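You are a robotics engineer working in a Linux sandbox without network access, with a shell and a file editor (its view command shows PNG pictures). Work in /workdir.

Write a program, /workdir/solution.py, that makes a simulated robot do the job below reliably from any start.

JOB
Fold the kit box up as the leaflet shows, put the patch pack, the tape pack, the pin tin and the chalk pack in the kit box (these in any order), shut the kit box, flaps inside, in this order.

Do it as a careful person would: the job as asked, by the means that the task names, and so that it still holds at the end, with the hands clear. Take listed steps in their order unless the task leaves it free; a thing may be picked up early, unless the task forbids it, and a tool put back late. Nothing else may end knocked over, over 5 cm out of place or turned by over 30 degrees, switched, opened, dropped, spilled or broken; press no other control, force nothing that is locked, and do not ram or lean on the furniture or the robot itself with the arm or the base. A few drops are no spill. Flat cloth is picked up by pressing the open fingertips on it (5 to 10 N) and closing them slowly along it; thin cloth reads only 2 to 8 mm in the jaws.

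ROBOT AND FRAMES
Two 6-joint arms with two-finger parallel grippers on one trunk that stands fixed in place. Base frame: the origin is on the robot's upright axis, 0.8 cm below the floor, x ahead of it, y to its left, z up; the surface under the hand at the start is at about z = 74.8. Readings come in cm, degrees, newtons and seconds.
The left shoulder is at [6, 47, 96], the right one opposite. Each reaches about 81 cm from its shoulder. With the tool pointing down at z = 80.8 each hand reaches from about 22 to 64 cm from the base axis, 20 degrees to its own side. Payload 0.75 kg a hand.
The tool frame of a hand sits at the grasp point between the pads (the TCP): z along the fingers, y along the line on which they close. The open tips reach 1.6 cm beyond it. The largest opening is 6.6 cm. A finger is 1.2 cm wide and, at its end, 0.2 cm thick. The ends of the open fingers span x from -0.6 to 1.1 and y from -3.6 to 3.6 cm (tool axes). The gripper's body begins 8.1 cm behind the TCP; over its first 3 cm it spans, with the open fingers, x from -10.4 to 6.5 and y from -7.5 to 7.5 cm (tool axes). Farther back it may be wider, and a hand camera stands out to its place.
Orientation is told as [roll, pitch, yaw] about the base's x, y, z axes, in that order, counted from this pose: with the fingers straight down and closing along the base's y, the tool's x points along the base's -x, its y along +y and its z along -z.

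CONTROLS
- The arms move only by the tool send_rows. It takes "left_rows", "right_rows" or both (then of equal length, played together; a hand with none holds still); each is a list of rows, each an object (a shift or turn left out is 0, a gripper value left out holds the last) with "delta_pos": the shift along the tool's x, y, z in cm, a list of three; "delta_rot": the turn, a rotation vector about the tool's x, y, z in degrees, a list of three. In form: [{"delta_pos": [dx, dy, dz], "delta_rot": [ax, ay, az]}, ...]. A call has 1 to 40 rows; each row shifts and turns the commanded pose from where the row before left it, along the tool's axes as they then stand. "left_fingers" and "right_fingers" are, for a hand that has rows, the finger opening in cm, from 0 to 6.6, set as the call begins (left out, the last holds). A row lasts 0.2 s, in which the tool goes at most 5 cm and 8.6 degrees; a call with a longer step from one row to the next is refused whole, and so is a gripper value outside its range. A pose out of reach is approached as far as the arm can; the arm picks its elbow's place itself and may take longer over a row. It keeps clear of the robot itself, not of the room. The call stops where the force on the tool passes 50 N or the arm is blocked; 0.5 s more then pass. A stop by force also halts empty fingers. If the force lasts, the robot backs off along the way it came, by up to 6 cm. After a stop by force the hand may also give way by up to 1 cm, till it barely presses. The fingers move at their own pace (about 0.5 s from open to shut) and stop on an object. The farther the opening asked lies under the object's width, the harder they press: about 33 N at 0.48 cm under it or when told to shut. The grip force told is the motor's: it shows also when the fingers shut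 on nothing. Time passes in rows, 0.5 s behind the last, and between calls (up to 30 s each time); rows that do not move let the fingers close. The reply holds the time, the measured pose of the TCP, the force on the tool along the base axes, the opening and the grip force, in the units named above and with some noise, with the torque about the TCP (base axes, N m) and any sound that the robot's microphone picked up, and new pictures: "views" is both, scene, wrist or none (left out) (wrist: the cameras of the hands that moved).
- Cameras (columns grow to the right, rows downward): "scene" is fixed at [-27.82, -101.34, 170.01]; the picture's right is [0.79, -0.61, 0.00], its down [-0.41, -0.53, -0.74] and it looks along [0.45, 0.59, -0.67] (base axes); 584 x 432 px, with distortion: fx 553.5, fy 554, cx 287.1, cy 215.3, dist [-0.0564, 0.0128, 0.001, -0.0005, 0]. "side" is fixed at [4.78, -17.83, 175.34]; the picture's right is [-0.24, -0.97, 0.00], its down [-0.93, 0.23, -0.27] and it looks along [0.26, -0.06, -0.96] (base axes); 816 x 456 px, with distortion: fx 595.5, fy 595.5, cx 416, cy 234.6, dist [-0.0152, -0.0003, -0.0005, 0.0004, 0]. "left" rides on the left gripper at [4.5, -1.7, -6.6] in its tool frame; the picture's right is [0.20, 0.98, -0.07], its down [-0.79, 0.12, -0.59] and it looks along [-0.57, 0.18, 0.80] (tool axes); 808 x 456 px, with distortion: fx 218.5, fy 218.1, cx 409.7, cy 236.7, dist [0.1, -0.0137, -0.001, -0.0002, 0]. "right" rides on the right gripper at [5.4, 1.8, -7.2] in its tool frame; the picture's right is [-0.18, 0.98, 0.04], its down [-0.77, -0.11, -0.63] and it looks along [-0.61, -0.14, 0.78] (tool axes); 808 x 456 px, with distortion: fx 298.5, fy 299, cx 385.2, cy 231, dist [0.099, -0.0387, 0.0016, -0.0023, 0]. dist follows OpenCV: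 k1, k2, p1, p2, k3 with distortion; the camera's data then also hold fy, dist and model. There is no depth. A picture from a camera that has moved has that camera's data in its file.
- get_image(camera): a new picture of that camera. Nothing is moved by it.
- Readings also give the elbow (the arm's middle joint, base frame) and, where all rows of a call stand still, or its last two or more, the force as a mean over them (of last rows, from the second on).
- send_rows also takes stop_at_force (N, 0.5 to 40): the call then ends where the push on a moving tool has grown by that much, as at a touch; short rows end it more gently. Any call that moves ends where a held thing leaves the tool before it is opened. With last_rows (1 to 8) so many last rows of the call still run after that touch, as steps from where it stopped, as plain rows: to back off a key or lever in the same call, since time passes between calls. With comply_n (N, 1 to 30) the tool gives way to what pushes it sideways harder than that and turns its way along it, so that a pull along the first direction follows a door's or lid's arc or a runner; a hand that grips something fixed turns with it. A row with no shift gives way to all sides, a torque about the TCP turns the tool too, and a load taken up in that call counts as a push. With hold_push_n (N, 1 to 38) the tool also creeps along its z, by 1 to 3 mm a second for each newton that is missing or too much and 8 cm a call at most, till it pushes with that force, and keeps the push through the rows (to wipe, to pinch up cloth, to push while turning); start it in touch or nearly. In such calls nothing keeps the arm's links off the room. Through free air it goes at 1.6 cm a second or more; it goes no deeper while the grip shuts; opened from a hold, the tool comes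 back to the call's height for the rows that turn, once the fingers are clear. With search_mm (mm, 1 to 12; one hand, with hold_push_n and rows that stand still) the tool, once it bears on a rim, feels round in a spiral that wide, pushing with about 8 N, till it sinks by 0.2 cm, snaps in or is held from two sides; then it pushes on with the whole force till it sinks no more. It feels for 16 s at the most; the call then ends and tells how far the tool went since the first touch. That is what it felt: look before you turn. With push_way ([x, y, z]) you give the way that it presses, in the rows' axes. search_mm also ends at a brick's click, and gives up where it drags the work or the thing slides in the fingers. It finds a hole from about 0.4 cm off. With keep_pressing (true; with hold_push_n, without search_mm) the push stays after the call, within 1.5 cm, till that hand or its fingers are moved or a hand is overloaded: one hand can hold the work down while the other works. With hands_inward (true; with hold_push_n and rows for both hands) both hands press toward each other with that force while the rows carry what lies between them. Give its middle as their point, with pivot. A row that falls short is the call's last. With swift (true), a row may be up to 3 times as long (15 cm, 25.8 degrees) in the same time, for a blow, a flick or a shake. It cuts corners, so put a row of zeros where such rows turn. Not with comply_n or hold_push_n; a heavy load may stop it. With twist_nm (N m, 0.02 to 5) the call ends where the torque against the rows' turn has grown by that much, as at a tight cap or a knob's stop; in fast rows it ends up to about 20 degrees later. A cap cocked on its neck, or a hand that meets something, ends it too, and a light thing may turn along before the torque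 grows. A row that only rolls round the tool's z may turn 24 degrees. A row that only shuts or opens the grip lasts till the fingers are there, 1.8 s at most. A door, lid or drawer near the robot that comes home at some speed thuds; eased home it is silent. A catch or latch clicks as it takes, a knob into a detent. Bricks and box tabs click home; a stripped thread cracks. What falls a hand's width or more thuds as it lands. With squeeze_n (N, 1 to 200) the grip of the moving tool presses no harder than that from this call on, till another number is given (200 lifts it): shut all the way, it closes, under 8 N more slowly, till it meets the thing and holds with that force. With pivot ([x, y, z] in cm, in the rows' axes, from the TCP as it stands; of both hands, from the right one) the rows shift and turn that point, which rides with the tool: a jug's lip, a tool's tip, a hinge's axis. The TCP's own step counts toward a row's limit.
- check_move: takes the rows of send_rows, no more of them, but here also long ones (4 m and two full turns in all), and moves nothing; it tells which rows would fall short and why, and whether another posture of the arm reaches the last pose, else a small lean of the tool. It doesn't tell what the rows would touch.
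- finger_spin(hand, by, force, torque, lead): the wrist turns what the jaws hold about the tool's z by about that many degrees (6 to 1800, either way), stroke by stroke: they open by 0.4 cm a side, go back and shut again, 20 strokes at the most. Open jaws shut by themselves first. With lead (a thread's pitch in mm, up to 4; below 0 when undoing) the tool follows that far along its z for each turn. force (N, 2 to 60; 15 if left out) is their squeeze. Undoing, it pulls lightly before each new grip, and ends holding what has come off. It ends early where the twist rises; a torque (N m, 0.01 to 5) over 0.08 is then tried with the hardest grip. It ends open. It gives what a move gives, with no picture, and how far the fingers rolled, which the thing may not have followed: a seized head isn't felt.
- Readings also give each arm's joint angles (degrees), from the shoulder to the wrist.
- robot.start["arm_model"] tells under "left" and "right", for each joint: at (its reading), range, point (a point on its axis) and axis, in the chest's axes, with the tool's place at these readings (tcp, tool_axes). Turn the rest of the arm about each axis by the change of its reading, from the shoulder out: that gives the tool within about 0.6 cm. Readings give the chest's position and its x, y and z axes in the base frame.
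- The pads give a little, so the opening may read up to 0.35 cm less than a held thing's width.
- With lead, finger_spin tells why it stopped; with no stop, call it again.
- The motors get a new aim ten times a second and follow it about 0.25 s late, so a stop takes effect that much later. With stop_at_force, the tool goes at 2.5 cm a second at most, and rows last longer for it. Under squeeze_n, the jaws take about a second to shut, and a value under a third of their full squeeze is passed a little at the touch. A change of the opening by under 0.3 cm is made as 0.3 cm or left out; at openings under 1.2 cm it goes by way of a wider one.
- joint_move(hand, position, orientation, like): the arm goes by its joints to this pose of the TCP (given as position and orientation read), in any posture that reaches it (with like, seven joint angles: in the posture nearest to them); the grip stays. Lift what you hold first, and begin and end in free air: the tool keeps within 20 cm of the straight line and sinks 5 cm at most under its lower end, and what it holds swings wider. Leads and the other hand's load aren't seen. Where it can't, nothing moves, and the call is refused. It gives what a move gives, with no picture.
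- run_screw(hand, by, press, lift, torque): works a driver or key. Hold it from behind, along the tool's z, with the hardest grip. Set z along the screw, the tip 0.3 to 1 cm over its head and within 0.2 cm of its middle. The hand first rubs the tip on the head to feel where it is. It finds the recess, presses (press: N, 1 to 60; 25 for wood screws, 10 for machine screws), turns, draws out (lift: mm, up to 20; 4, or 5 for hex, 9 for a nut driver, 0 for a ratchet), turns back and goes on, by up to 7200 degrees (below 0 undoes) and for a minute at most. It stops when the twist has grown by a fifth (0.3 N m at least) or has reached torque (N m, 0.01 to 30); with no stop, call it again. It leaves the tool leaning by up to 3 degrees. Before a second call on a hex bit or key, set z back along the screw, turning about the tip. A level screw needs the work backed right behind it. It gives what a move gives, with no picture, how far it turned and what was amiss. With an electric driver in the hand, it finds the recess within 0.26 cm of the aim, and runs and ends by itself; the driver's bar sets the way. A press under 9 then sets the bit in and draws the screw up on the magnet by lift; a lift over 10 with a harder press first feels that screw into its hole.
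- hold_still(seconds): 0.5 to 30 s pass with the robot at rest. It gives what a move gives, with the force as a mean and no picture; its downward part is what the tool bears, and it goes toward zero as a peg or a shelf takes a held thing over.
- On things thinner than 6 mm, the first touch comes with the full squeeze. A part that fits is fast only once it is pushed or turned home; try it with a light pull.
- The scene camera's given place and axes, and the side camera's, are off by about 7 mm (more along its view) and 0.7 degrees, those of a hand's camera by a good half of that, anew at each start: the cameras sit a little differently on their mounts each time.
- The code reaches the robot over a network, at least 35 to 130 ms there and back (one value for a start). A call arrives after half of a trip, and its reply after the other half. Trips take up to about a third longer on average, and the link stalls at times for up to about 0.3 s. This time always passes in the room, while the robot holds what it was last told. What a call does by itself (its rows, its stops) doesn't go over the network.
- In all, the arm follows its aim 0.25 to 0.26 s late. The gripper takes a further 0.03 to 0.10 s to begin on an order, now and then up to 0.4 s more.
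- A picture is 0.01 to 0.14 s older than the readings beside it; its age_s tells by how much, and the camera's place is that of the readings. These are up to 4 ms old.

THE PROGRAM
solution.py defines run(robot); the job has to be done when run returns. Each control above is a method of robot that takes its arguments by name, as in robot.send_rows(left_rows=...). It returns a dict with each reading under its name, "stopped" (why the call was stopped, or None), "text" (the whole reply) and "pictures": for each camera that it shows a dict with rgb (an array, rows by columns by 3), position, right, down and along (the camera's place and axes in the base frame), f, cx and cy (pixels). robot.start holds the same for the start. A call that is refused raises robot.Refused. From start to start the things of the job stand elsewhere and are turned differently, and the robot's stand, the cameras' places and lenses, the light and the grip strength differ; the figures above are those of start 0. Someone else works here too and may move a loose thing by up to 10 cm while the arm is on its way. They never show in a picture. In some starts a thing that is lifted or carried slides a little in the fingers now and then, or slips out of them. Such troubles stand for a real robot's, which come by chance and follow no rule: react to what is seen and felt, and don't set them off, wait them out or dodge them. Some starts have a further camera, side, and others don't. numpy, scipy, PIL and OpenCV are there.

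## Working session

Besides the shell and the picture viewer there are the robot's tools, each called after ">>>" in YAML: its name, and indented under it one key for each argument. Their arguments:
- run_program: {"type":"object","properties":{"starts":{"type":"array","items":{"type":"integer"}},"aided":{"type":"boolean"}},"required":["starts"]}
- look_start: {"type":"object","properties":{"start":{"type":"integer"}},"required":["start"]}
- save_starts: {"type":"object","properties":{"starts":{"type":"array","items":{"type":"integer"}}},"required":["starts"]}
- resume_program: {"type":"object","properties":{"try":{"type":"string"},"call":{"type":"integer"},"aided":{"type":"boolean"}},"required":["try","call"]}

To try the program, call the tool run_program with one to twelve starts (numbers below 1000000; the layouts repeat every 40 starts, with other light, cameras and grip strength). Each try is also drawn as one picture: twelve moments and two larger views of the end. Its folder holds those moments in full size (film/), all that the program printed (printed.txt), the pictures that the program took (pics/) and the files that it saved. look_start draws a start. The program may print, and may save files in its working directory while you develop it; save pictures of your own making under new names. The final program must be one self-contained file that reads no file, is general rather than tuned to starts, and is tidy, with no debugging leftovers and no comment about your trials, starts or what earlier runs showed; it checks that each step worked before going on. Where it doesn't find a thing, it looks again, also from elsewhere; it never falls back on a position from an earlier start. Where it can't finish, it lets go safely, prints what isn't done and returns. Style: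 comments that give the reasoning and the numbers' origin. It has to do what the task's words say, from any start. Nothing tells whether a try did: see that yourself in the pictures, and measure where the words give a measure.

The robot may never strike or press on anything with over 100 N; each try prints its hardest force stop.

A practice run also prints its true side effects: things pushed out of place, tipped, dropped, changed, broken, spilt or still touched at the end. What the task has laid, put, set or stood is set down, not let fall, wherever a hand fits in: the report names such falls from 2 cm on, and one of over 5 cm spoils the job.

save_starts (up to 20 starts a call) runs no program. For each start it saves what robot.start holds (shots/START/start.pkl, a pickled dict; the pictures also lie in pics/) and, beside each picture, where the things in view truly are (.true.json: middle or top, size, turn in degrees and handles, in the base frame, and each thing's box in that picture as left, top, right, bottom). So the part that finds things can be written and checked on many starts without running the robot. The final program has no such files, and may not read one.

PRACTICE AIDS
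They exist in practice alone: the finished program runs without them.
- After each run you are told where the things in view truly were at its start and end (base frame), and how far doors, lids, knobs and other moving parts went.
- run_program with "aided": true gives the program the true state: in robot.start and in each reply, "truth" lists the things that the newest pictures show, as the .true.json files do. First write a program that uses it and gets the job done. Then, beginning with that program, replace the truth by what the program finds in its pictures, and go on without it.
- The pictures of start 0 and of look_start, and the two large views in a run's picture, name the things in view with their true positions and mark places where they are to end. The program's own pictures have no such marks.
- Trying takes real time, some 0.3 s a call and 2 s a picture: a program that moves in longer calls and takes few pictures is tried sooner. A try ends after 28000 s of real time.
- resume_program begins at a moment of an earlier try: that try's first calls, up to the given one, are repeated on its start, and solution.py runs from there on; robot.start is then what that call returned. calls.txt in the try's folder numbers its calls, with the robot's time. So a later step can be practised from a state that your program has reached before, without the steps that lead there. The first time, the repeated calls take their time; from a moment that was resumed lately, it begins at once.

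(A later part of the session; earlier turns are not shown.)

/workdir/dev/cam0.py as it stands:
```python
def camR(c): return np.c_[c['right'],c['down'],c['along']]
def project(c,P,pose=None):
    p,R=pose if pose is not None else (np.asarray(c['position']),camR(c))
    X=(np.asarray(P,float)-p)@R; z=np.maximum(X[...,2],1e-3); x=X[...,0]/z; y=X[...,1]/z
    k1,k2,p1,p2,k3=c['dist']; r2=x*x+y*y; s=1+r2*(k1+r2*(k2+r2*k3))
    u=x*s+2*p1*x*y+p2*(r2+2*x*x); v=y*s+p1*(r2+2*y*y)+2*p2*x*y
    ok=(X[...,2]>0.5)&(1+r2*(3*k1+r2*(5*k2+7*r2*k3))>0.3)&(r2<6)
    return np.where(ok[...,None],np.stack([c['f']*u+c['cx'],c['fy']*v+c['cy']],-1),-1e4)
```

```bash
cd /workdir && cat src/p3.py src/p4.py src/p5.py
```

```text
# ---------------------------------------------------------------- pictures

def arm_spheres(hand, q, opening):
    """Centres and radii of spheres that cover the hand and the forearm."""
    pose, points, _ = chain(hand, q)
    spheres = hand_spheres(opening)
    forearm = np.linspace(points[2], points[3], 7)[:-1]
    return np.vstack([carried_by(pose, spheres), forearm]), np.append(spheres[:, 3], [3.5] * 6)


def camera_mount(reply, hand):
    """The hand camera's pose in the hand's axes, as the robot tells it."""
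    picture = reply["pictures"][hand]
    point, axes = read_pose(reply, hand)
    camera_axes = np.column_stack([picture["right"], picture["down"], picture["along"]])
    return (picture["position"] - point) @ axes, Rotation.from_matrix(axes.T @ camera_axes).as_matrix()


def sample(image, pixels):
    """Values of an image at an array of pixel positions (0 outside)."""
    flat = np.asarray(pixels, np.float32).reshape(len(pixels), -1, 2)
    values = cv2.remap(image, flat, None, cv2.INTER_LINEAR) if len(flat) else np.zeros(0)
    return values.reshape(pixels.shape[:-1] + image.shape[2:])


class View:
    """A hand camera's picture, freed of its lens distortion."""

    def __init__(self, drive, hand):
        picture = drive.reply["pictures"][hand]
        self.arm, self.q = drive.arms[hand], drive.joints(hand)
        self.focal = np.array([picture["f"], picture.get("fy", picture["f"])])
        self.centre = np.array([picture["cx"], picture["cy"]])
        lens = np.array([[self.focal[0], 0, self.centre[0]], [0, self.focal[1], self.centre[1]], [0, 0, 1]])
        distortion = np.asarray(picture.get("dist", np.zeros(5)), float)
        rgb = np.asarray(picture["rgb"], np.uint8)
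        self.rgb = cv2.undistort(rgb, lens, distortion)
        framed = cv2.undistort(np.full(rgb.shape[:2], 255, np.uint8), lens, distortion) == 255
        self.clear = ndimage.binary_erosion(framed & ~self.hidden(drive), iterations=2).astype(np.uint8)
        self.note_mat()

    def note_mat(self):
        """Of all large things the green mat has the least red; that gives this camera's cast."""
        coarse = cv2.GaussianBlur(self.rgb.astype(np.float32), (0, 0), 3)[self.clear > 0] + 10
        red = coarse[:, 0] / coarse[:, 1]
        mat = coarse[red <= np.percentile(red, 6)]
        self.arm.mat_colours.append(np.append(np.median(mat[:, ::2] / mat[:, 1:2], axis=0), np.median(mat[:, 1])))

    @cached_property
    def marks(self):
        """Tell colours by their log ratios to green, against the mat's: that cancels shadows.

        In red, card then has about 0.2 and the patch pack 0.75; in blue, the tape pack
        has 0.5 and the chalk pack -0.8. Warmth is about 0.15 on the mat and 1 on card.
        """
        mat_red, mat_blue, brightness = np.percentile(self.arm.mat_colours, 35, axis=0)
        red, green, blue = cv2.split(cv2.GaussianBlur(self.rgb.astype(np.float32), (0, 0), 0.9) + 10)
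        redness, blueness = np.log(red / green / mat_red), np.log(blue / green / mat_blue)
        mat = (redness < 0.085) & (blueness < 0.2) & (self.clear > 0)
        if mat.mean() > 0.02:
            brightness = np.median(green[mat])
        warmth = np.float32((red - 0.92 * mat_red * green) / (0.6 * brightness))
        return {"warmth": warmth, "mat": mat, "patch pack": redness > 0.48,
                "tape pack": blueness > 0.22, "chalk pack": (blueness < -0.44) & (redness > 0.2),
                "pin tin": warmth > 0.42}   # the tin is as green as the mat, but its label is white

    def pose(self):
        point, axes = forward(self.arm.hand, self.q + self.arm.offset)
        return point + axes @ self.arm.mount[0], axes @ self.arm.mount[1]

    def pixels(self, points):
        eye, axes = self.pose()
        local = (points - eye) @ axes
        return self.centre + self.focal * local[..., :2] / np.maximum(local[..., 2:], 0.1)

    def rays(self, pixels):
        across = (pixels - self.centre) / self.focal
        return unit(np.concatenate([across, np.ones_like(across[..., :1])], axis=-1)) @ self.pose()[1].T

    def hidden(self, drive):
        """The pixels that this hand's own fingers or the other arm may cover."""
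        hand, second = self.arm.hand, drive.arms[other(self.arm.hand)]
        centres, radii = arm_spheres(second.hand, second.q + second.offset, drive.opening(second.hand))
        half = drive.opening(hand) / 2
        fingers = np.vstack([np.linspace((0.3, side * (half + 0.2), 0, 1.0), (x, side * (half + 1.7), -8, 2.3), 16)
                             for side, x in product((1, -1), (1.4, -1.5))])
        centres = np.vstack([centres, carried_by(drive.at(hand), fingers)]) - self.pose()[0]
        radii = np.append(radii + 1.5, fingers[:, 3])
        rows, columns = self.rgb.shape[:2]
        rays = self.rays(np.dstack(np.meshgrid(np.arange(2, columns, 4), np.arange(2, rows, 4))))
        covered = (rays @ centres.T > np.sqrt(np.maximum(norm(centres) ** 2 - radii ** 2, 0))).any(axis=-1)
        return cv2.resize(covered.astype(np.uint8), (columns, rows)) > 0


# ---------------------------------------------------------------- finding the box

def silhouette(view, box, among=slice(None)):
    """The edge samples with no card beside them as this camera sees it, and their outward ways."""
    numbers = np.arange(len(EDGE_POINT))[among]
    points, normals, faces = (part[among] for part in folded_edges(box.angles))
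    eye = box.to_box(view.pose()[0])
    rays = unit(points - eye)
    outward = unit(np.cross(np.cross(normals, faces), rays))
    outward *= np.sign(np.sum(outward * (normals + faces), axis=1))[:, None]
    keep = np.sum(normals * rays, axis=1) * np.sum(faces * rays, axis=1) < 0
    keep[keep] = np.isinf(first_card_hit(box.angles, eye, (points + 0.55 * outward)[keep]))
    return numbers[keep], points[keep], outward[keep]


def outline_contrast(view, pose, points, outward, width):
    """How much warmer the picture is just inside an outline than outside, for each box pose."""
    inside, outside = (view.pixels(carried_by(pose, points + outward * way)) for way in (-width, width))
    seen = sample(view.clear, inside) * sample(view.clear, outside)
    return (seen * np.clip(sample(view.marks["warmth"], inside) - sample(view.marks["warmth"], outside), -0.2, 0.5)).sum(axis=-1)


def search_place(views, box, reach, degrees):
    """Move the box to the place within reach that suits the pictures best, coarse to fine."""
    while reach > 0.5:
        shifts = np.linspace(-reach, reach, 15)
        places = box.place + np.array(list(product(shifts, shifts, np.linspace(-degrees, degrees, 17))))
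        poses, every = place_pose(places, box.table), 3 if reach > 3 else 1
        scores = sum(outline_contrast(view, poses, *silhouette(view, box, slice(0, None, every))[1:],
                                      max(reach / 8, 0.25)) for view in views)
        box.place = places[scores.argmax()]
        reach, degrees = reach / 4, degrees / 4


def match_edges(view, box, reach):
    """Across the expected outline, find the steepest fall of warmth within `reach` degrees."""
    numbers, points, outward = silhouette(view, box)
    expected = view.pixels(carried_by(box.pose(), points))
    rim = np.cross(outward, points - box.to_box(view.pose()[0]))
    across = unit(view.pixels(carried_by(box.pose(), points + unit(rim) * 0.05)) - expected)[:, ::-1] * (-1, 1)
    pixels = np.radians(reach) * view.focal[0]
    steps = np.arange(-round(pixels) - 1.5, round(pixels) + 1.6, 0.5)
    lines = expected[:, None] + across[:, None] * steps[:, None]
    profile = sample(view.marks["warmth"], lines)
    fall = (profile[:, :-4] - profile[:, 4:]) * sample(view.clear, lines)[:, 2:-2]
    best = (fall * (1 - 0.4 * (steps[2:-2] / pixels) ** 2))[:, 1:-1].argmax(axis=1)
    before, peak, after = (fall[np.arange(len(best)), best + i] for i in range(3))
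    found = steps[best + 3] + 0.25 * np.clip((before - after) / np.minimum(before - 2 * peak + after, -1e-6), -2, 2)
    good = (peak > 0.12) & (np.minimum(before, after) > 0) & (np.abs(found) < pixels - 0.3)
    return numbers[good], (expected + across * found[:, None])[good], across[good]


def fit_edges(views, box, apply, spread, reaches):
    """Adjust some unknowns, of the given prior spread, till the model's outline lies on the seen one.

    Returns the share of the outline in view that then has an edge within 1.5 pixels.
    """
    x = np.zeros(len(spread))

    def misses(values):
        apply(values * spread)
        points = carried_by(box.pose(), folded_edges(box.angles)[0])
        return np.concatenate([np.sum((view.pixels(points[numbers]) - seen) * across, axis=1)
                               for view, (numbers, seen, across) in zip(views, matches)])

    for reach in reaches:
        matches = [match_edges(view, box, reach) for view in views]
        miss = misses(x)
        slopes = np.column_stack([(misses(x + step) - miss) / 0.01 for step in np.eye(len(x)) * 0.01])
        change, noise = np.zeros(len(x)), reach * 1.2   # pixels; wrong matches lie farther off
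        for _ in range(4):
            weighted = slopes.T / (noise ** 2 + (miss + slopes @ change) ** 2) / 4
            change = -np.linalg.solve(weighted @ slopes + np.eye(len(x)), weighted @ miss + x)
        x += change
        miss = misses(x)
    in_view = sum(sample(view.clear, view.pixels(carried_by(box.pose(), silhouette(view, box)[1]))).sum()
                  for view in views)
    return np.sum(np.abs(miss) < 1.5) / max(in_view, 60)


def calibrate(views, box, arms):
    """The flat blank is the target for the joints' zero errors, the camera mounts and the table."""
    place, table, before = box.place, box.table, [(arm, arm.offset, arm.mount) for arm in arms]

    def apply(x):
        box.place, box.table = place + x[:3], table + x[3]
        for (arm, offset, mount), values in zip(before, x[4:].reshape(-1, 12)):
            arm.offset = offset + np.radians(values[:6])
            arm.mount = mount[0] + values[6:9], turn(values[9:], 1) @ mount[1]

    # The spreads follow the robot's data sheet: wrist errors of a few degrees, mounts 4 mm off.
    per_arm = [1.2, 0.6, 0.6, 2.5, 2.5, 2.5] + [0.3] * 3 + [0.4] * 3
    return fit_edges(views, box, apply, np.array([3, 3, 6, 1] + per_arm * len(before)),
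                     (7, 6, 5, 4, 3, 2, 1.3, 0.8, 0.6))


# ---------------------------------------------------------------- finding the things, mapping the table

# Usual length and width; each varies by some percent. All four are about 2 cm high.
SIZES = {"patch pack": (5.5, 5.5), "tape pack": (7.8, 3.9), "chalk pack": (5.2, 3.8), "pin tin": (4.7, 4.7)}
TIN_LABEL = 0.72   # diameter of the label over that of the tin
MAP_LOW, MAP_HIGH = np.array([0, -85]), np.array([90, 65])


class Thing(namedtuple("Thing", "middle heading length width")):
    """A pack or the tin as it lies: the middle of its underside, and the way of its length."""

    def cloud(self):
        local = np.array(list(product(np.linspace(-0.5, 0.5, 5), np.linspace(-0.5, 0.5, 4), (0.2, 1.8))))
        return carried_by((self.middle, turn(UP, self.heading)), local * (self.length, self.width, 1))


def map_grid(cell, height):
    x, y = np.meshgrid(*(np.arange(low, high, cell) for low, high in zip(MAP_LOW, MAP_HIGH)), indexing="ij")
    return np.dstack([x, y, np.full_like(x, height, float)])


def votes(views, names, cell, heights):
    """For each mark and map cell, the share of the views that show it there at all heights.

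    Steep views count most. Where no view reaches, the share is 0.
    """
    grids = [np.float32(map_grid(cell, height)) for height in heights]
    marked, seen = dict.fromkeys(names, 0.0), 0.03
    for view in views:
        pixels = [np.float32(view.pixels(grid)) for grid in grids]
        sight = np.float32(view.pose()[0]) - grids[0]
        weight = (sight[..., 2] / norm(sight)) ** 4 * np.all([sample(view.clear, p) for p in pixels], axis=0)
        seen = seen + weight
        for name in names:
            marked[name] += weight * np.all([sample(np.uint8(view.marks[name]), p) for p in pixels], axis=0)
    return {name: marked[name] / seen for name in names}


def blobs(mask, cell):
    """Map points of each blob in a mask, and of each pair of them: a label parts a pack in two."""
    labels, _ = ndimage.label(ndimage.binary_opening(ndimage.binary_closing(mask)))
    parts = [np.float32(MAP_LOW + (np.argwhere(labels[window] == number) + [w.start for w in window]) * cell)
             for number, window in enumerate(ndimage.find_objects(labels), start=1)]
    parts = [part for part in parts if len(part) * cell ** 2 > 1.5]
    return parts + [np.vstack(pair) for pair in combinations(parts, 2) if norm(pair[0][0] - pair[1][0]) < 9]


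def find_things(views, expected, level, cell=0.2):
    """For each name in `expected`, the blob of its colour that is most like it and nearest.

    A spot belongs to a pack's footprint where its colour shows both near the bottom and
    at the top, which takes the side faces out of slanting views.
    """
    shares = votes(views, list(SIZES)[:3], cell, [level + 1.8, level + 0.6])
    shares.update(votes(views, ["pin tin"], cell, [level + 2.1]))
    found = {}
    for name, (length, width) in SIZES.items():
        tin, least = name == "pin tin", 1.0
        for points in blobs(shares[name] > 0.5, cell):
            middle, sides, heading = cv2.minAreaRect(points)
            filled = cv2.contourArea(cv2.convexHull(points)) / np.prod(sides)
            long, short = (np.sort(sides)[::-1] + cell / 2) / (TIN_LABEL if tin else 1)
            thing = Thing(np.append(middle, level), heading + 90 * (sides[0] < sides[1]), long, short)
            cost = (1.2 * (abs(np.log(long / length)) + abs(np.log(short / width)))
                    + 2 * abs(filled - (0.82 if tin else 0.93)) + norm(thing.middle - expected[name]) / 70)
            if cost < least and all(norm(thing.middle - t.middle) > 2.5 for n, t in found.items() if n != name):
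                found[name], least = thing, cost
    return found


def platform_gap(points):
    """Distance to the slab that carries the arms (x under 18, z 77 to 84, from check_move)."""
    ahead, off_level = points[..., 0] - 18, np.abs(points[..., 2] - 80.5) - 3.5
    return np.where((ahead > 0) & (off_level > 0), np.hypot(ahead, off_level), np.maximum(ahead, off_level))


class Room:
    """The table's outline, and the distance to whatever stands on it besides the job's things."""

    def __init__(self, views, box, things):
        self.table = box.table
        ground = map_grid(1, box.table)
        share = votes(views, ["mat"], 0.5, [box.table])["mat"]
        share = ndimage.minimum_filter(ndimage.median_filter(share, 3), 2)[::2, ::2]
        from_above = first_card_hit(box.angles, UP * 999, box.to_box(ground).reshape(-1, 3))
        taken = np.isfinite(from_above).reshape(share.shape)
        for points in [carried_by(box.pose(), card_cloud(box.angles))] + [t.cloud() for t in things]:
            taken |= cKDTree(points).query(ground)[0] < 1.7
        labels, _ = ndimage.label(ndimage.binary_opening((share > 0.5) | taken, iterations=2))
        open_mat = (labels == np.bincount(labels[taken]).argmax()) & ~taken

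        # The table's edges and the leaflet's foot all run the same two ways.
        slope = np.gradient(ndimage.gaussian_filter(np.maximum(share, taken), 1.5))
        telling = ~ndimage.binary_dilation(taken, iterations=3) & (ground[..., 0] > 22)
        self.axes = turn(UP, np.angle(np.sum(telling * (slope[0] + 1j * slope[1]) ** 4), deg=True) / 4)[:, :2]
        along = ground[open_mat] @ self.axes
        self.low, self.high = np.percentile(along, [0.2, 99.8], axis=0)

        blocked = (share < 0.35) & ~taken & (self.inside(ground) > 2.5) & (ground[..., 0] > 20)
        behind_things = ndimage.binary_dilation(taken, iterations=2)   # mat that they merely hide
        labels, count = ndimage.label(blocked & (~behind_things | ndimage.binary_opening(blocked, np.ones((3, 3)))))
        behind_box = box.to_world((np.zeros(3), np.eye(3)))[0] + self.axes[:, 0] * 30
        leaflet = np.bincount(labels[(labels > 0) & (norm(ground - behind_box) < 20)], minlength=1).argmax()
        solid = np.zeros(share.shape + (45,), bool)
        for number in range(1, count + 1):
            spot = labels == number
            if number == leaflet:   # 27 cm tall, leaning back by 36 degrees
                for z in range(28):
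                    solid[..., z] |= ndimage.shift(spot, self.axes[:2, 0] * 0.7 * z, order=0)
            else:                   # its height is not seen: take it for as tall as it is broad
                solid[spot, :min(round(1.2 * np.sqrt(spot.sum())), 13)] = True
        self.distance = np.float32(ndimage.distance_transform_edt(~solid) - ndimage.distance_transform_edt(solid))

    def inside(self, points):
        """How far points lie inside the table's edges."""
        along = points @ self.axes
        return np.minimum(along - self.low, self.high - along).min(axis=-1)

    def gap(self, points):
        cells = np.moveaxis(points - np.append(MAP_LOW, self.table), -1, 0)
        standing = ndimage.map_coordinates(self.distance, cells, order=1, mode="nearest") - 0.5
        return np.minimum(standing, platform_gap(points))


# ---------------------------------------------------------------- moving about

def bearing_from(hand, point):
    away = point - SHOULDER[hand]
    return np.degrees(np.arctan2(away[1], away[0]))


def leaning(bearing, tilt, heading):
    """Tool axes with the fingers tilted towards `bearing` and the camera facing `heading`."""
    return turn([sin(bearing), -cos(bearing), 0], tilt) @ turn(UP, heading) @ POINTING_DOWN


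def spheres_gap(a, b):
    return (norm(a[0][:, None] - b[0]) - a[1][:, None] - b[1]).min()


class Pilot:
    """Takes the hands through free air and points their cameras."""

    # Drawn in above the robot's platform, out of the other hand's way and sight.
    REST = {"left": (np.array([27.0, 38, 104]), POINTING_DOWN),
            "right": (np.array([27.0, -42, 104]), POINTING_DOWN)}

    def __init__(self, drive, scene):
        self.drive, self.scene = drive, scene

    def gap(self, hand, track, opening):
        """The least room that the arm has along a joint track."""
        second = self.drive.arms[other(hand)]
        centres, radii = map(np.concatenate, zip(*(
            arm_spheres(hand, q + self.drive.arms[hand].offset, opening) for q in track)))
        beside = arm_spheres(second.hand, second.q + second.offset, self.drive.opening(second.hand))
        return min(self.scene.gap(centres, radii), spheres_gap((centres, radii), beside))

    def route(self, hand, pose, opening):
        """The lowest clear joint track to a pose; leaning the upper arm back lifts it."""
        start, goal = self.drive.arms[hand].q, self.drive.arms[hand].solve(pose)
        wanted = min(2.5, self.gap(hand, [start, goal], opening) - 0.2)
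        routes = []
        for lean, draw in ((0, 0), (7, 0), (9, 5), (15, 0), (20, 12), (28, 0), (38, 22), (50, 15)):
            lift = np.radians([0, -lean, draw, 0, 0, 0])
            lifted = [np.clip(q + lift, np.radians(JOINT_LOW - 2), np.radians(JOINT_HIGH + 2)) for q in (start, goal)]
            corners = [start] + lifted * (lean > 0) + [goal]
            track = [a + (b - a) * t for a, b in zip(corners, corners[1:])
                     for t in np.linspace(0, 1, 2 + int(np.degrees(norm((b - a) * [2, 2, 2, 1, 1, 1])) / 8))[1:]]
            routes.append((self.gap(hand, track, opening), track))
            if routes[-1][0] >= wanted:
                return track
        gap, track = max(routes, key=lambda route: route[0])
        return track if gap > min(wanted, 0.5) - 0.5 else None

    def travel(self, hand, pose, fingers=None, **options):
        widest = max(self.drive.opening(hand), fingers or 0)
        track = self.route(hand, pose, widest)
        if track is None and pose is not self.REST[hand] and not self.drive.arms[other(hand)].force.any():
            self.park(other(hand))
            track = self.route(hand, pose, widest)
        if track is None:
            raise Setback(f"the {hand} hand has no free way")
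        if fingers is not None:
            options[hand + "_fingers"] = fingers
        self.drive.play({hand: track + track[-1:]}, **options)

    def park(self, hand):
        if norm(self.drive.aim(hand)[0] - self.REST[hand][0]) > 4:
            self.travel(hand, self.REST[hand])

    def view_from(self, hand, pose):
        self.travel(hand, pose, OPEN)
        self.drive.resend(hand)
        self.drive.move(hand, views="wrist")
        return View(self.drive, hand)

    def viewpoints(self, hand, target, distances, headings):
        """Free poses from which the fingers point at a target: it then shows above them."""
        bearing, found = bearing_from(hand, target), []
        for distance, tilt, swing, heading in product(distances, (0, 18, 35, 50), (0, 50, -50), headings):
            axes = leaning(bearing + swing, tilt, heading)
            pose = target - axes[:, 2] * distance, axes
            q, room = inverse(hand, pose)
            if (tilt or not swing) and room > 1 and self.gap(hand, [q], OPEN) > 3:
                found.append(pose)
        return found


def most_varied(hand, poses, count):
    """So many of the poses that differ most in their joint angles, sorted by wrist roll."""
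    joints = np.array([inverse(hand, pose)[0] for pose in poses]) * [2, 2, 2, 1.5, 2, 1]
    chosen = [0]
    while len(chosen) < min(count, len(poses)):
        chosen.append(norm(joints[:, None] - joints[chosen]).min(axis=1).argmax())
    return [poses[i] for i in sorted(chosen, key=lambda i: joints[i, 5])]
```

```bash
cd /workdir && cat dev/mot0.py; for f in s1 mock off t1 t2 t3; do echo "#### $f"; cat dev/$f.py; done; cat dev/mk.sh
```

```text
COMP=np.array([.8,.15,.12,.85,.32,3.5]); SAG=np.array([0,-.152,-.114,-.75,-.3,0]); BAND=np.array([.1,.166,.38,.18,.23,.2]); BANDG=np.array([0,.094,0,0,0,0])
def slerp(a,b,t): return a[0]+(b[0]-a[0])*t, a[1]@Rot.from_rotvec(Rot.from_matrix(a[1].T@b[1]).as_rotvec()*t).as_matrix()
WARM=None
class Rig:
    """poses are (fingertip point, axes) in true world"""
    def __init__(s,robot,off):
        s.r=robot; s.last=robot.start if 'left_position' in robot.start else robot.hold_still(seconds=0.5); s.off={h:np.radians(off[h]) for h in SH}; s.cmd={}; s.q={}; s.side={}; s.bias={}; s.log=[]; s.F={h:np.zeros(3) for h in SH}
        s.states={}
        for h in SH:
            if WARM is not None:
                s.cmd[h]=s.guess(h); s.q[h]=s.mq(h); s.side[h]=np.zeros(6); s.bias[h]=np.zeros(6); s.F[h]=-np.array(s.last[h+'_wrist_force'])*[0,0,1]; continue
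            p=np.array(s.last[h+'_position'])+[0,0,1]
            s.last=robot.joint_move(hand=h,position=p.tolist(),orientation=[0,0,0]); s.cmd[h]=(p,R_DOWN)
            s.q[h]=s.mq(h); s.side[h]=np.zeros(6); s.bias[h]=np.zeros(6)
    def mq(s,h): 
        q=joints(h,s.last); return q
    def tip(s,h,q): p,R=fk(h,q+s.off[h]); return p+R@TIP,R
    def at(s,h): return s.tip(h,s.mq(h))
    def aim(s,h): return s.tip(h,s.q[h])
    def solve(s,h,pose,near):
        q=ik(h,pose[0]-pose[1]@TIP,pose[1],near+s.off[h])
        if q is None: raise RuntimeError('reach %s %s'%(h,pose[0]))
        return q-s.off[h]
    def go(s,left=None,right=None,step=2.5,turn=6.5,still=0,settle=0,**kw):
        G={h:[s.aim(h)]+(g if isinstance(g,list) else [g]) for h,g in (('left',left),('right',right)) if g is not None}
        Q={h:[s.q[h]] for h in G}
        for k in range(1,len(next(iter(G.values())))):
            n=max(1,*[int(np.ceil(max(np.linalg.norm(g[k][0]-g[k-1][0])/step,np.degrees(Rot.from_matrix(g[k][1].T@g[k-1][1]).magnitude())/turn))) for g in G.values()])
            for h,g in G.items():
                for i in range(1,n+1): Q[h].append(s.solve(h,slerp(g[k-1],g[k],i/n),Q[h][-1]))
        s.play({h:q[1:]+q[-1:]*still for h,q in Q.items()},**kw)
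        for _ in range(settle):
            H=[h for h in G if np.linalg.norm(s.at(h)[0]-s.aim(h)[0])>0.12]
            if not H: break
            for h in H:
                e=np.degrees(s.q[h]-s.mq(h)); flip=(e*s.side[h]<0)&(np.abs(e)>0.12); s.side[h][flip]=np.sign(e[flip]); s.bias[h]+=0.7*e
            s.play({h:[s.q[h]] for h in H})
        return s.last
    def play(s,Q,**kw):
        C={h:[s.cmd[h]] for h in Q}
        for k in range(len(next(iter(Q.values())))):
            G={}
            for h in Q:
                q=Q[h][k]; dq=np.degrees(q-s.q[h]); s.side[h]=np.clip(s.side[h]+dq/0.1,-1,1); s.bias[h]*=np.exp(-np.abs(dq).max()/15); s.q[h]=q; g=grav(h,q)
                G[h]=(C[h][-1],fk(h,q+np.radians(SAG*g+s.side[h]*(BAND+BANDG*np.abs(g))+s.bias[h]+COMP*(jac(h,q)[:3].T@s.F[h])/100)))
            n=max(1,*[int(np.ceil(max(np.linalg.norm(b[0]-a[0])/3.5,np.degrees(Rot.from_matrix(a[1].T@b[1]).magnitude())/8.3))) for a,b in G.values()])
            for h,(a,b) in G.items(): C[h]+=[slerp(a,b,(i+1)/n) for i in range(n)]
        import re
        while len(C[h])>1:
            args=dict(kw); n=min(40,len(C[h])-1)
            if len(C[h])>41: args.pop('views',None)
            for h,c in C.items(): args[h+'_rows']=[{'delta_pos':(a[1].T@(b[0]-a[0])).tolist(),'delta_rot':np.degrees(Rot.from_matrix(a[1].T@b[1]).as_rotvec()).tolist()} for a,b in zip(c[:n],c[1:])]
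            s.last=s.r.send_rows(**args)
            extra=[l for l in s.last['text'].split('\n') if not l.startswith(('left','right','t:','chest','stops so'))]
            if extra: print('  !!',[e[:90] for e in extra])
            if s.last['stopped']:
                m=re.search(r'row (\d+)',s.last['text']); n=int(m.group(1)) if m else n
                for h in Q:
                    if h in s.last['text'].split('stopped in')[-1][:30] or len(Q)==1: s.cmd[h]=s.guess(h)
                    else: s.cmd[h]=s.guess(h)
                if 'held thing' not in s.last['text']:
                    for h in Q: s.q[h]=s.mq(h)
                    break
                for h in Q: g=C[h][n]; C[h]=[slerp(s.cmd[h],g,t) for t in (0,1/3,2/3)]+C[h][n:]
            else:
                for h in Q: C[h]=C[h][n:]; s.cmd[h]=C[h][0]
                s.states[s.last['t']]=pickle.dumps({k:getattr(s,k) for k in ('cmd','q','side','bias','F','o','B')}); pickle.dump(s.states,open('states.pkl','wb'))
    def guess(s,h):
        q=s.mq(h); J=jac(h,q); tau=J[:3].T@s.last[h+'_wrist_force']/100+J[3:].T@s.last[h+'_moment']
        return fk(h,q+np.radians(SAG*grav(h,q)-COMP*tau))
    def grip(s,h,w,n=3,**kw): s.play({h:[s.q[h]]*n},**{h+'_fingers':w},**kw)
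    def pic(s,cam): return s.r.get_image(camera=cam)
    def save(s): pickle.dump(s.log,open('log.pkl','wb'))
MOCK=np.array(eval(__import__("os").environ.get("DRY","0,0,0")))
OFF21={'left':[-0.46,-0.16,0.13,-1.21,-1.75,-0.29],'right':[-0.68,0.08,-0.01,-0.5,2.03,-1.41]}
class Ex(Rig):
    def __init__(s,robot):
        super().__init__(robot,OFF21); s.upd(robot.get_image(camera='side')['truth'])
        if WARM: s.__dict__.update(pickle.loads(WARM))
    def upd(s,tr):
        x=truth_box(tr)
        if x: s.o=x[0]+MOCK+[-0.18,-0.44,0.1]; s.B=x[1]@Rz(np.radians(-1.07))
    def P(s,p,R): return (s.o+s.B@np.array(p,float), s.B@R)
    def loc(s,h): return s.B.T@(s.at(h)[0]-s.o)
    def st(s,tag,h='right',cam=None):
        print(tag,h[0],s.loc(h),'e',s.B.T@(s.at(h)[0]-s.aim(h)[0]),'F',np.round(s.B.T@np.array(s.last[h+'_wrist_force'])),'op',s.last[h+'_opening'],angles(s.pic(cam)) if cam else '')
    def A(s,cam='side'):
        W=angles(s.pic(cam)).replace(', ',',').split(); old=getattr(s,'old',[]); s.old=W
        return ' '.join(w for w in W if w not in old)
def cs(a): return np.cos(np.radians(a)),np.sin(np.radians(a))
UP=np.array([0,0,1.])
class Fx(Ex):
    h='right'
    def rep(b,tag,pic=True):
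        h=b.h; print(tag,b.last[h+'_opening'],b.last[h+'_gripper_force'],np.round(b.B.T@b.last[h+'_wrist_force']),b.B.T@(b.at(h)[0]-b.aim(h)[0]),b.A('side' if pic is True else pic) if pic else '')
    def see(b,cam='side'):
        if hasattr(b.r,'op') and isinstance(b.r.op,dict): return
        r=b.pic(cam); z=b.o[2]; b.upd(r['truth']); b.o[2]=z; print('  see',' '.join(w for w in angles(r).split() if not w.endswith(('=0','=-0'))))
    def reg(b,N): h=b.h; b.F[h][2]=np.clip(b.F[h][2]-0.7*(N-b.last[h+'_wrist_force'][2]),-2*N,0)
    def mv(b,g,w=None,**kw):
        if w is not None: kw[b.h+'_fingers']=float(w)
        b.go(**{b.h:g},**kw)
    def wait(b,T):
        while T>0:
            b.last=b.r.hold_still(seconds=min(T,30)); T-=30
            extra=[l[:90] for l in b.last['text'].split('\n') if not l.startswith(('left','right','t:','chest','stops so'))]
            if extra: print('  !!',extra)
    def anchor(b,pose,w,N,above=8):
        p,R=pose; b.mv((p+UP*above,R),w); b.mv((p+UP*0.6,R),settle=2); b.mv(pose,step=0.3); b.F[b.h]=-UP*N*0.7; b.mv(pose); b.reg(N); b.mv(pose)
    def lever(b,hinge,out,w0,d,flip,top=50,N=25,T=4,wide=0):
        h=b.h; al=np.cross(UP,out)
        def U(a): return out*cs(a)[0]+UP*cs(a)[1]
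        def Rr(phi): return frame(np.cross(al,U(phi)),flip*U(phi))
        def Q(d,phi,w,z=0.25): return b.P(hinge-out*d+UP*z+U(phi)*w/2,Rr(phi))
        if wide: b.mv([Q(d-wide,0,w0,10),Q(d-wide,0,w0,1.0),Q(d,0,w0,0.9)],w0,step=1.5); b.rep('aligned')
        b.anchor(Q(d,-2,w0),w0,N,0.6 if wide else 10); b.grip(h,0,n=6,squeeze_n=10); b.rep('squeeze',0)
        b.mv(Q(d+0.15,-2,b.last[h+'_opening']),still=2)
        for f in range(10,top+1,10):
            b.reg(N); b.mv([Q(d+0.15,x,b.last[h+'_opening']) for x in np.arange(f-7.5,f+1,2.5)])
        b.rep('lifted'); b.wait(T)
        b.F[h]*=0.4; b.mv(Q(d,top,w0),w0,still=2); b.mv([Q(d,x,w0) for x in range(top-5,-1,-5)]); b.F[h]*=0; b.mv(Q(d,0,w0,0.5))
        return U,Rr
    def fold(b,hinge,out,W,flip=-1,d=0.9,top=135):
        h=b.h; hinge=np.array(hinge,float); out=np.array(out,float)
        U,Rr=b.lever(hinge,out,min(6.6,W+d+0.4),d,flip)
        hB=W*cs(28)[1]-0.35
        def E(a): return b.P(hinge+UP*0.15+U(a)*W-UP*hB-out*(hB/np.tan(np.radians(a))+0.2)/2,Rr(0))
        def G(a): return b.P(hinge+UP*0.15+U(a)*(W-hB),Rr(a-90))
        b.mv(E(28),0,squeeze_n=18,still=4); b.mv([E(x) for x in (45,62,90)],0,step=0.25)
        b.grip(h,0,squeeze_n=200); b.rep('gripped',0); assert b.last[h+'_opening']>0.1
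        b.mv([G(x) for x in range(90,top+1,5)]); b.rep('over'); b.wait(8)
        b.mv([G(x) for x in range(top,84,-5)]); b.grip(h,3); p,R=b.aim(h); b.mv((p+UP*6,R)); b.see()
    def ear(b,sx,sy,flip,T=6,top=143,N=22,v=0):
        h=b.h; H=np.array([8.65*sx,7.81*sy,0])
        def D(a): c,s=cs(a); return np.array([-s*sx,c*sy,0])
        A=H+D(top)*3.0+D(top+90)*0.15+UP*0.28
        def Q(a,w,z=0,t=3):
            u=D(a-90)*cs(t)[0]+UP*cs(t)[1]; dn=D(a-90)*cs(t)[1]-UP*cs(t)[0]; c,s=cs(np.interp(a,[45,90,105,137],[-18,-5,3,18]))
            return b.P(A+u*w/2+UP*(z+0.6*abs(s)),frame(dn*c-D(a)*s,flip*u))
        b.anchor(Q(45,6.6),6.6,N)
        for a,w in ((58,6.6),(72,6.3),(86,5.4),(100,4.4),(113,3.2),(top-11,1.9),(top,0.6)):
            b.reg(N); b.mv(Q(a,w),w); b.rep('ear %d'%a,bool(v) or a==top)
        b.wait(T)
        for a,w in ((top-11,1.9),(113,3.2),(100,4.4),(86,4.4)):
            b.reg(N); b.mv(Q(a,w),w); b.rep('back %d'%a,bool(v))
        b.F[h]*=0; b.mv([Q(a,w,0.3),Q(a,w,8)]); b.see()
    def drag(b,xy,yaw,N=14):
        h=b.h; Rl=frame(-UP,[0,1,0]); b.anchor(b.P([0,-3,0.28],Rl),6.6,N); a=b.aim(h)
        b.o=np.r_[xy,b.o[2]]; b.B=Rz(np.radians(yaw)); g=b.P([0,-3,0.28],Rl); n=int(np.linalg.norm(a[0]-g[0])/3)+1
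        for i in range(n): b.reg(N); b.mv(slerp(a,g,(i+1)/n),step=0.6); b.rep('drag',0)
        b.F[h]*=0; b.mv([g,(g[0]+UP*8,g[1])]); b.see()
    def hold_down(b,p,tilt=15,N=22):
        h=b.h; R=frame([0,cs(tilt)[1],-cs(tilt)[0]],[1,0,0]); b.anchor(b.P(p,R),6.6,N); b.reg(N); b.mv(b.aim(h)); b.rep('anchor',0)
    def let_go(b):
        h=b.h; b.F[h]*=0; p,R=b.aim(h); b.mv([(p,R),(p+UP*10,R)])
    def front(b):
        out=np.array([0,1.,0])
        def U(a): return out*cs(a)[0]+UP*cs(a)[1]
        def G(f,T,s=2.5): return b.P(out*8.16+UP*0.15+U(f)*5.98+U(T)*s,frame(-U(T),U(T-90)))
        def K(Y,z,t,w): return b.P(out*Y+UP*z-U(-t)*w/2,frame(-U(90-t),U(-t)))
        b.h='right'; b.hold_down([0,-4.5,0.28],17); b.see(); b.h=h='left'
        b.mv([K(17,12,20,6.6),K(16,4,45,6.6),K(14.8,0.8,45,6.6)],6.6); b.mv(K(12.3,0.9,45,6.6),step=0.6); b.rep('under')
        for f in (40,55,70,90):
            p=out*8.16+UP*0.15+U(f)*4.2+U(f-90)*0.15; b.mv(K(p[1],p[2],45,6.6),step=0.6); b.rep('fw %d'%f)
        for z,t,w in ((3.8,45,4.2),(3.6,30,3.6),(3.2,15,3.2),(2.5,0,2.8),(1.5,0,2.4),(1.5,0,1.6),(1.5,0,0)):
            b.mv(K(8.3,z,t,max(w,1)),w,step=0.4,turn=3,still=2); b.rep('fork %s %s %s'%(z,t,w))
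        b.wait(3); b.grip(h,3); b.rep('open'); b.mv(K(9.3,10,0,3)); b.see('left')
        b.h='right'; b.let_go(); b.see()
    def crease(b,hinge,out,flip,d,top=45,N=22,sq=14,v=1):
        h=b.h; hinge=np.array(hinge,float); out=np.array(out,float); al=np.cross(UP,out)
        def U(a): return out*cs(a)[0]+UP*cs(a)[1]
        def Q(phi,w,z=0.25): return b.P(hinge-out*d+UP*z+U(phi)*w/2,frame(np.cross(al,U(phi)),flip*U(phi)))
        b.anchor(Q(0,6.6),6.6,N,0.6 if np.linalg.norm(b.aim(h)[0]-Q(0,6.6)[0])<2 else 9); w=6.6
        for f,dw in ((0,.9),(12,.7),(22,.8),(30,1),(38,1),(top,1),(top,1),(top,1)):
            w=max(b.last[h+'_opening']-dw,0); b.reg(N); b.mv(Q(f,w+0.2),w,squeeze_n=sq,turn=3); v and b.rep('cr %d %.1f'%(f,w))
        b.wait(8); b.rep('held')
        for f,w in ((top,2.5),(top,4),(30,5),(10,5)): b.reg(N); b.mv(Q(f,w),w)
        b.F[h]*=0; b.mv([Q(10,5,0.4),Q(0,5,9)]); b.see()
    def sync(b,h):
        p,R=fk(h,b.mq(h)); p=p+UP; b.last=b.r.joint_move(hand=h,position=p.tolist(),orientation=R2rpy(R).tolist(),like=b.last[h+'_joint angles']); b.cmd[h]=(p,R); b.q[h]=b.mq(h); b.bias[h]*=0; b.F[h]*=0
    def take(b):
        h=b.h; R=frame([0,0,-1],[0,1,0]); b.mv([b.P([0,7.85,12],R),b.P([0,7.85,3],R)],3,settle=1); b.grip(h,0,squeeze_n=200); b.rep('took',0)
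    def carry(b,xy,yaw):
        h=b.h; p,R=b.aim(h); l=(b.B.T@(p-b.o),b.B.T@R); b.o=np.r_[xy,b.o[2]]; b.B=Rz(np.radians(yaw)); b.mv(b.P(*l),step=1,turn=3); b.see()
    def lidpt(b,bw,tot,s,d,X=0):
        def U(a): return np.array([0,-cs(a)[0],cs(a)[1]])
        return np.array([X,-8.16,0.15])+U(bw)*5.29+U(tot)*s+U(tot+90)*d
def tiltX(t,flip=1): return frame([0,cs(t)[1],-cs(t)[0]],[flip,0,0])
def crease2(b,hinge,out,flip,d,W,a0,a1,N=22,sq=12):
    h=b.h; hinge=np.array(hinge,float); out=np.array(out,float); al=np.cross(UP,out); H=W*cs(a0)[1]-0.1
    def U(a): return out*cs(a)[0]+UP*cs(a)[1]
    def Q(phi,w,z=0.25): return b.P(hinge-out*d+UP*z+U(phi)*w/2,frame(np.cross(al,U(phi)),flip*U(phi)))
    def bar(a): x,y=d+W*cs(a)[0],W*cs(a)[1]; r=np.hypot(x,y); return np.degrees(np.arctan2(y,x)-np.arcsin(H/r))
    b.anchor(Q(0,6.6),6.6,N,9)
    for f,w in ((0,5.7),(12,5.0),(22,4.4),(30,3.6),(37,2.8)): b.reg(N); b.mv(Q(f,w+0.2),w,squeeze_n=14,turn=3)
    b.wait(6); b.rep('held')
    for f,w in ((30,4),(10,5.5)): b.reg(N); b.mv(Q(f,w),w)
    b.F[h]*=0; b.mv([Q(10,5.5,0.4),Q(0,5.5,9)]); b.see()
#### s1
class Scene:
    def gap(self, centres, radii): return (np.minimum(platform_gap(centres), centres[:,2]-76)-radii).min()
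def run(robot):
    import pickle,time
    d=Drive(robot); P=Pilot(d,Scene()); V=[]; t0=time.time()
    T={t['name']:t for t in robot.start['truth']}
    b=T['kit box']; box=Box(74); box.place=np.array(b['centre'][:2]+[b['yaw']-180])
    for hand,L in (('left',[(27,5,0,-10),(38,12,18,-20),(40,30,18,0),(27,33,0,10)]),('right',[(27,-10,0,10),(38,-15,18,0),(40,-45,12,-15),(27,-55,0,-15),(27,-33,0,0)])):
        for x,y,t,h in L: V.append(P.view_from(hand,(np.array([x,y,110.]),leaning(h,t,h))))
        P.park(hand)
    for hand,L in (('left',[(5,8)]),('right',[(-16,3),(2,7)])):
        for Y,n in L:
            c=P.viewpoints(hand,box.to_world((EY*Y,np.eye(3)))[0],(10,17,24),range(-180,180,30)); print(hand,len(c))
            for p in most_varied(hand,c,n): V.append(P.view_from(hand,p))
        P.park(hand)
    for c in ('scene','left','right'): T.update({t['name']:t for t in robot.get_image(camera=c)['truth']})
    pickle.dump(([dict(v.__dict__,arm=v.arm.hand) for v in V],{h:a.mount for h,a in d.arms.items()},T),open('views.pkl','wb')); print(d.reply['t'],time.time()-t0)
#### mock
# kinematics-only stand-in for the robot (src code). usage: python3 dev/mock.py start...
import sys,json,glob,pickle,os
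def load(i):
    s=pickle.load(open(f'/workdir/shots/{i}/start.pkl','rb')); T={}
    for f in glob.glob(f'/workdir/shots/{i}/pics/*.true.json'):
        for t in json.load(open(f))['things']: T[t['name']]=t
    return s,T
class Mock:
    class Refused(Exception): pass
    def __init__(s,i):
        s.start,T=load(i); s.T=T; s.start['truth']=list(T.values()); s.c={h:read_pose(s.start,h) for h in HANDS}; s.op={h:6.6 for h in HANDS}; s.n=0; s.t=0
    def rep(s):
        r=dict(s.start); r['text']='t: 0'; s.n+=1; r['t']=s.t
        for h in HANDS:
            q=inverse(h,s.c[h])[0]; p,R=forward(h,q-np.radians(JOINT_SAG*weight_torques(*chain(h,q)))); r[h+'_position']=list(p-R[:,2]*1.65); r[h+'_orientation']=list(Rotation.from_matrix(R@POINTING_DOWN).as_euler('xyz',degrees=True)); r[h+'_opening']=s.op[h]
        return r
    def joint_move(s,hand,position,orientation,like=None):
        n=read_pose({hand+'_position':np.array(position),hand+'_orientation':orientation},hand)
        if norm(n[0]-s.c[hand][0])>0.05: print('SYNC',norm(n[0]-s.c[hand][0]))
        s.c[hand]=n; s.t+=1; return s.rep()
    def send_rows(s,**k):
        for h in HANDS:
            s.op[h]=max(0.2,k.get(h+'_fingers',s.op[h]))
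            for r in k.get(h+'_rows',[]):
                assert norm(r['delta_pos'])<=5 and norm(r['delta_rot'])<=8.6,r
                p,R=s.c[h]; p=p-R[:,2]*1.65+R@r['delta_pos']; R=R@turn(r['delta_rot'],1); s.c[h]=(p+R[:,2]*1.65,R)
        s.t+=0.6+0.2*len(k.get('left_rows',k.get('right_rows')))
        return s.rep()
    def get_image(s,camera): return s.rep()
    def hold_still(s,seconds): s.t+=seconds; return s.rep()
if __name__=='__main__':
    exec(open('/workdir/solution.py').read()); os.chdir('/tmp')
    for a in sys.argv[1:]: m=Mock(int(a)); run(m); print('dry ok',m.n,'calls',int(m.t),'s')
#### off
# offline helpers: load src + pickled views
import pickle,types,sys,glob,time,os
for p in '123456':
    if os.path.exists(f'/workdir/src/p{p}.py'): exec(compile(open(f'/workdir/src/p{p}.py').read(),f'/workdir/src/p{p}.py','exec'))
np.set_printoptions(precision=2,suppress=True,linewidth=170)
def mkviews(D,arms):
    V=[]
    for d in D:
        v=View.__new__(View); v.__dict__.update(d); v.arm=arms[d['arm']]
        if v.rgb.ndim<3: v.rgb=cv2.imdecode(v.rgb,1); v.clear=cv2.imdecode(v.clear,0)
        v.note_mat()
        V.append(v)
    return V
def survey(st):
    D,M,T=pickle.load(open(f'/workdir/runs/044_start{st}/views.pkl','rb'))
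    arms={h:types.SimpleNamespace(hand=h,offset=np.zeros(6),mount=M[h],mat_colours=[]) for h in HANDS}
    return mkviews(D,arms),arms,T
def tile(ims,cols,name='m'):
    ims=list(ims); ims+=[ims[0]*0]*(-len(ims)%cols)
    cv2.imwrite(f'/workdir/pics/{name}.png',np.vstack([np.hstack(ims[k:k+cols]) for k in range(0,len(ims),cols)])[...,::-1])
ST=(40,53,44,66,74,51)
#### t1
exec(open('/workdir/dev/off.py').read())
out={}
for st in ST:
    V,arms,T=survey(st); b=T['kit box']; tp=np.r_[b['centre'][:2],wrapped(b['yaw']-180)]
    box=Box(74.); box.place=np.array([38.,-18,-10]); t0=time.time()
    search_place(V[4:9],box,22,56); print(st,'rough',box.place-tp,round(time.time()-t0,1))
    s=calibrate(V,box,arms.values()); print('   ',round(s,2),box.place-tp,round(box.table-b['foot_top_z'][0],2),round(time.time()-t0,1),*[np.degrees(a.offset) for a in arms.values()])
    out[st]=(box.place,box.table,{h:(a.offset,a.mount) for h,a in arms.items()})
pickle.dump(out,open('/workdir/dev/cal2.pkl','wb'))
#### t2
exec(open('/workdir/dev/off.py').read())
C=pickle.load(open('/workdir/dev/cal2.pkl','rb'))
def load(st):
    V,arms,T=survey(st); box=Box(C[st][1]); box.place=C[st][0]
    for h in arms: arms[h].offset,arms[h].mount=C[st][2][h]
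    return V,arms,T,box
def resid(v,box):
    n,s,a=match_edges(v,box,0.8); return n,np.sum((v.pixels(carried_by(box.pose(),folded_edges(box.angles)[0])[n])-s)*a,1)
if __name__=='__main__':
  for st in ST:
    for h in HANDS:
        V,arms,T,box=load(st); b=T['kit box']; l=T['kit box lid']['centre']; w=T.get('kit box wall top',b)['centre']; tp=np.r_[b['centre'][:2],np.degrees(np.arctan2(l[0]-w[0],w[1]-l[1]))]
        W=[v for v in V if v.arm.hand==h]; r0=np.concatenate([resid(v,box)[1] for v in W])
        P=[(np.array([0,10,0.]),leaning(-60,35,k)) if h=='left' else (np.array([0,-3,0.]),leaning(60,15,k)) for k in (0,90,-90)]
        Q=[inverse(h,box.to_world(p))[0]-arms[h].offset for p in P]; ref=[box.to_box(forward(h,q+arms[h].offset)[0]) for q in Q]
        s=calibrate(W,box,[arms[h]]); r=np.concatenate([resid(v,box)[1] for v in W])
        print(st,h[0],round(s,2),box.place-tp,round(box.table-b['foot_top_z'][0],2),'res %.2f %.2f bias %.2f'%(np.median(abs(r0)),np.median(abs(r)),np.median(r)),*[box.to_box(forward(h,q+arms[h].offset)[0])-x for q,x in zip(Q,ref)])
#### t3
exec(open('/workdir/dev/t2.py').read().split("if __name__")[0])
ims=[]
for st in ST:
    V,arms,T,box=load(st); th={}; t0=time.time(); b=T['kit box']; tb=Box(b['foot_top_z'][0]); l=T['kit box lid']['centre']; w=T.get('kit box wall top',b)['centre']; tb.place=np.r_[b['centre'][:2],np.degrees(np.arctan2(l[0]-w[0],w[1]-l[1]))]
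    th=find_things(V,dict.fromkeys(SIZES,box.to_world((EY*30,np.eye(3)))[0]),box.table)
    for n in SIZES:
        t=th.get(n)
        if t is None: print(st,n,'none'); continue
        th[n]=t; print(st,n[:5],(box.to_box(t.middle)-tb.to_box(np.array(T[n]['centre'])))[:2],round(wrapped(t.heading-T[n]['yaw'],90)),np.array([t.length,t.width])-sorted(T[n]['size'][:2])[::-1],end=' ')
    t1=time.time(); R=Room(V,box,th.values()); print('%.1f %.1f'%(t1-t0,time.time()-t1))
    G=map_grid(0.25,box.table); acc=0; ws=1e-6
    for v in V:
        p=v.pixels(G); s=v.pose()[0]-G; w=(s[...,2]/norm(s))**12*sample(v.clear,p); acc=acc+sample(v.rgb,p)*w[...,None]; ws=ws+w
    im=np.uint8(acc/ws[...,None])
    for m,c in ((R.inside(G)>0,(0,255,255)),(R.gap(G+UP*.2)<0,(255,0,0)),(R.gap(G+UP*11)<0,(255,0,255))): im[cv2.morphologyEx(np.uint8(m),cv2.MORPH_GRADIENT,np.ones((2,2)))>0]=c
    ims.append(im[::-1,::-1])
tile(ims,3)
cd /workdir/dev; cat lib0.py kin0.py cam0.py vis0.py mot0.py > l0.py; cat l0.py $1 > ../solution.py
if [ -n "$2" ]; then python3 - $2 $3 >> ../solution.py <<'PY'
import sys,pickle,glob
d=glob.glob('/workdir/runs/%s*'%sys.argv[1])[0]; t=[float(l.split()[1]) for l in open(d+'/calls.txt') if l.split()[0]==sys.argv[2]][0]
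S=pickle.load(open(d+'/states.pkl','rb')); k=max(x for x in S if x<=t+0.11); print('WARM=%r'%S[k]); print('state',k,t,file=sys.stderr)
PY
fi
python3 -m py_compile ../solution.py
```

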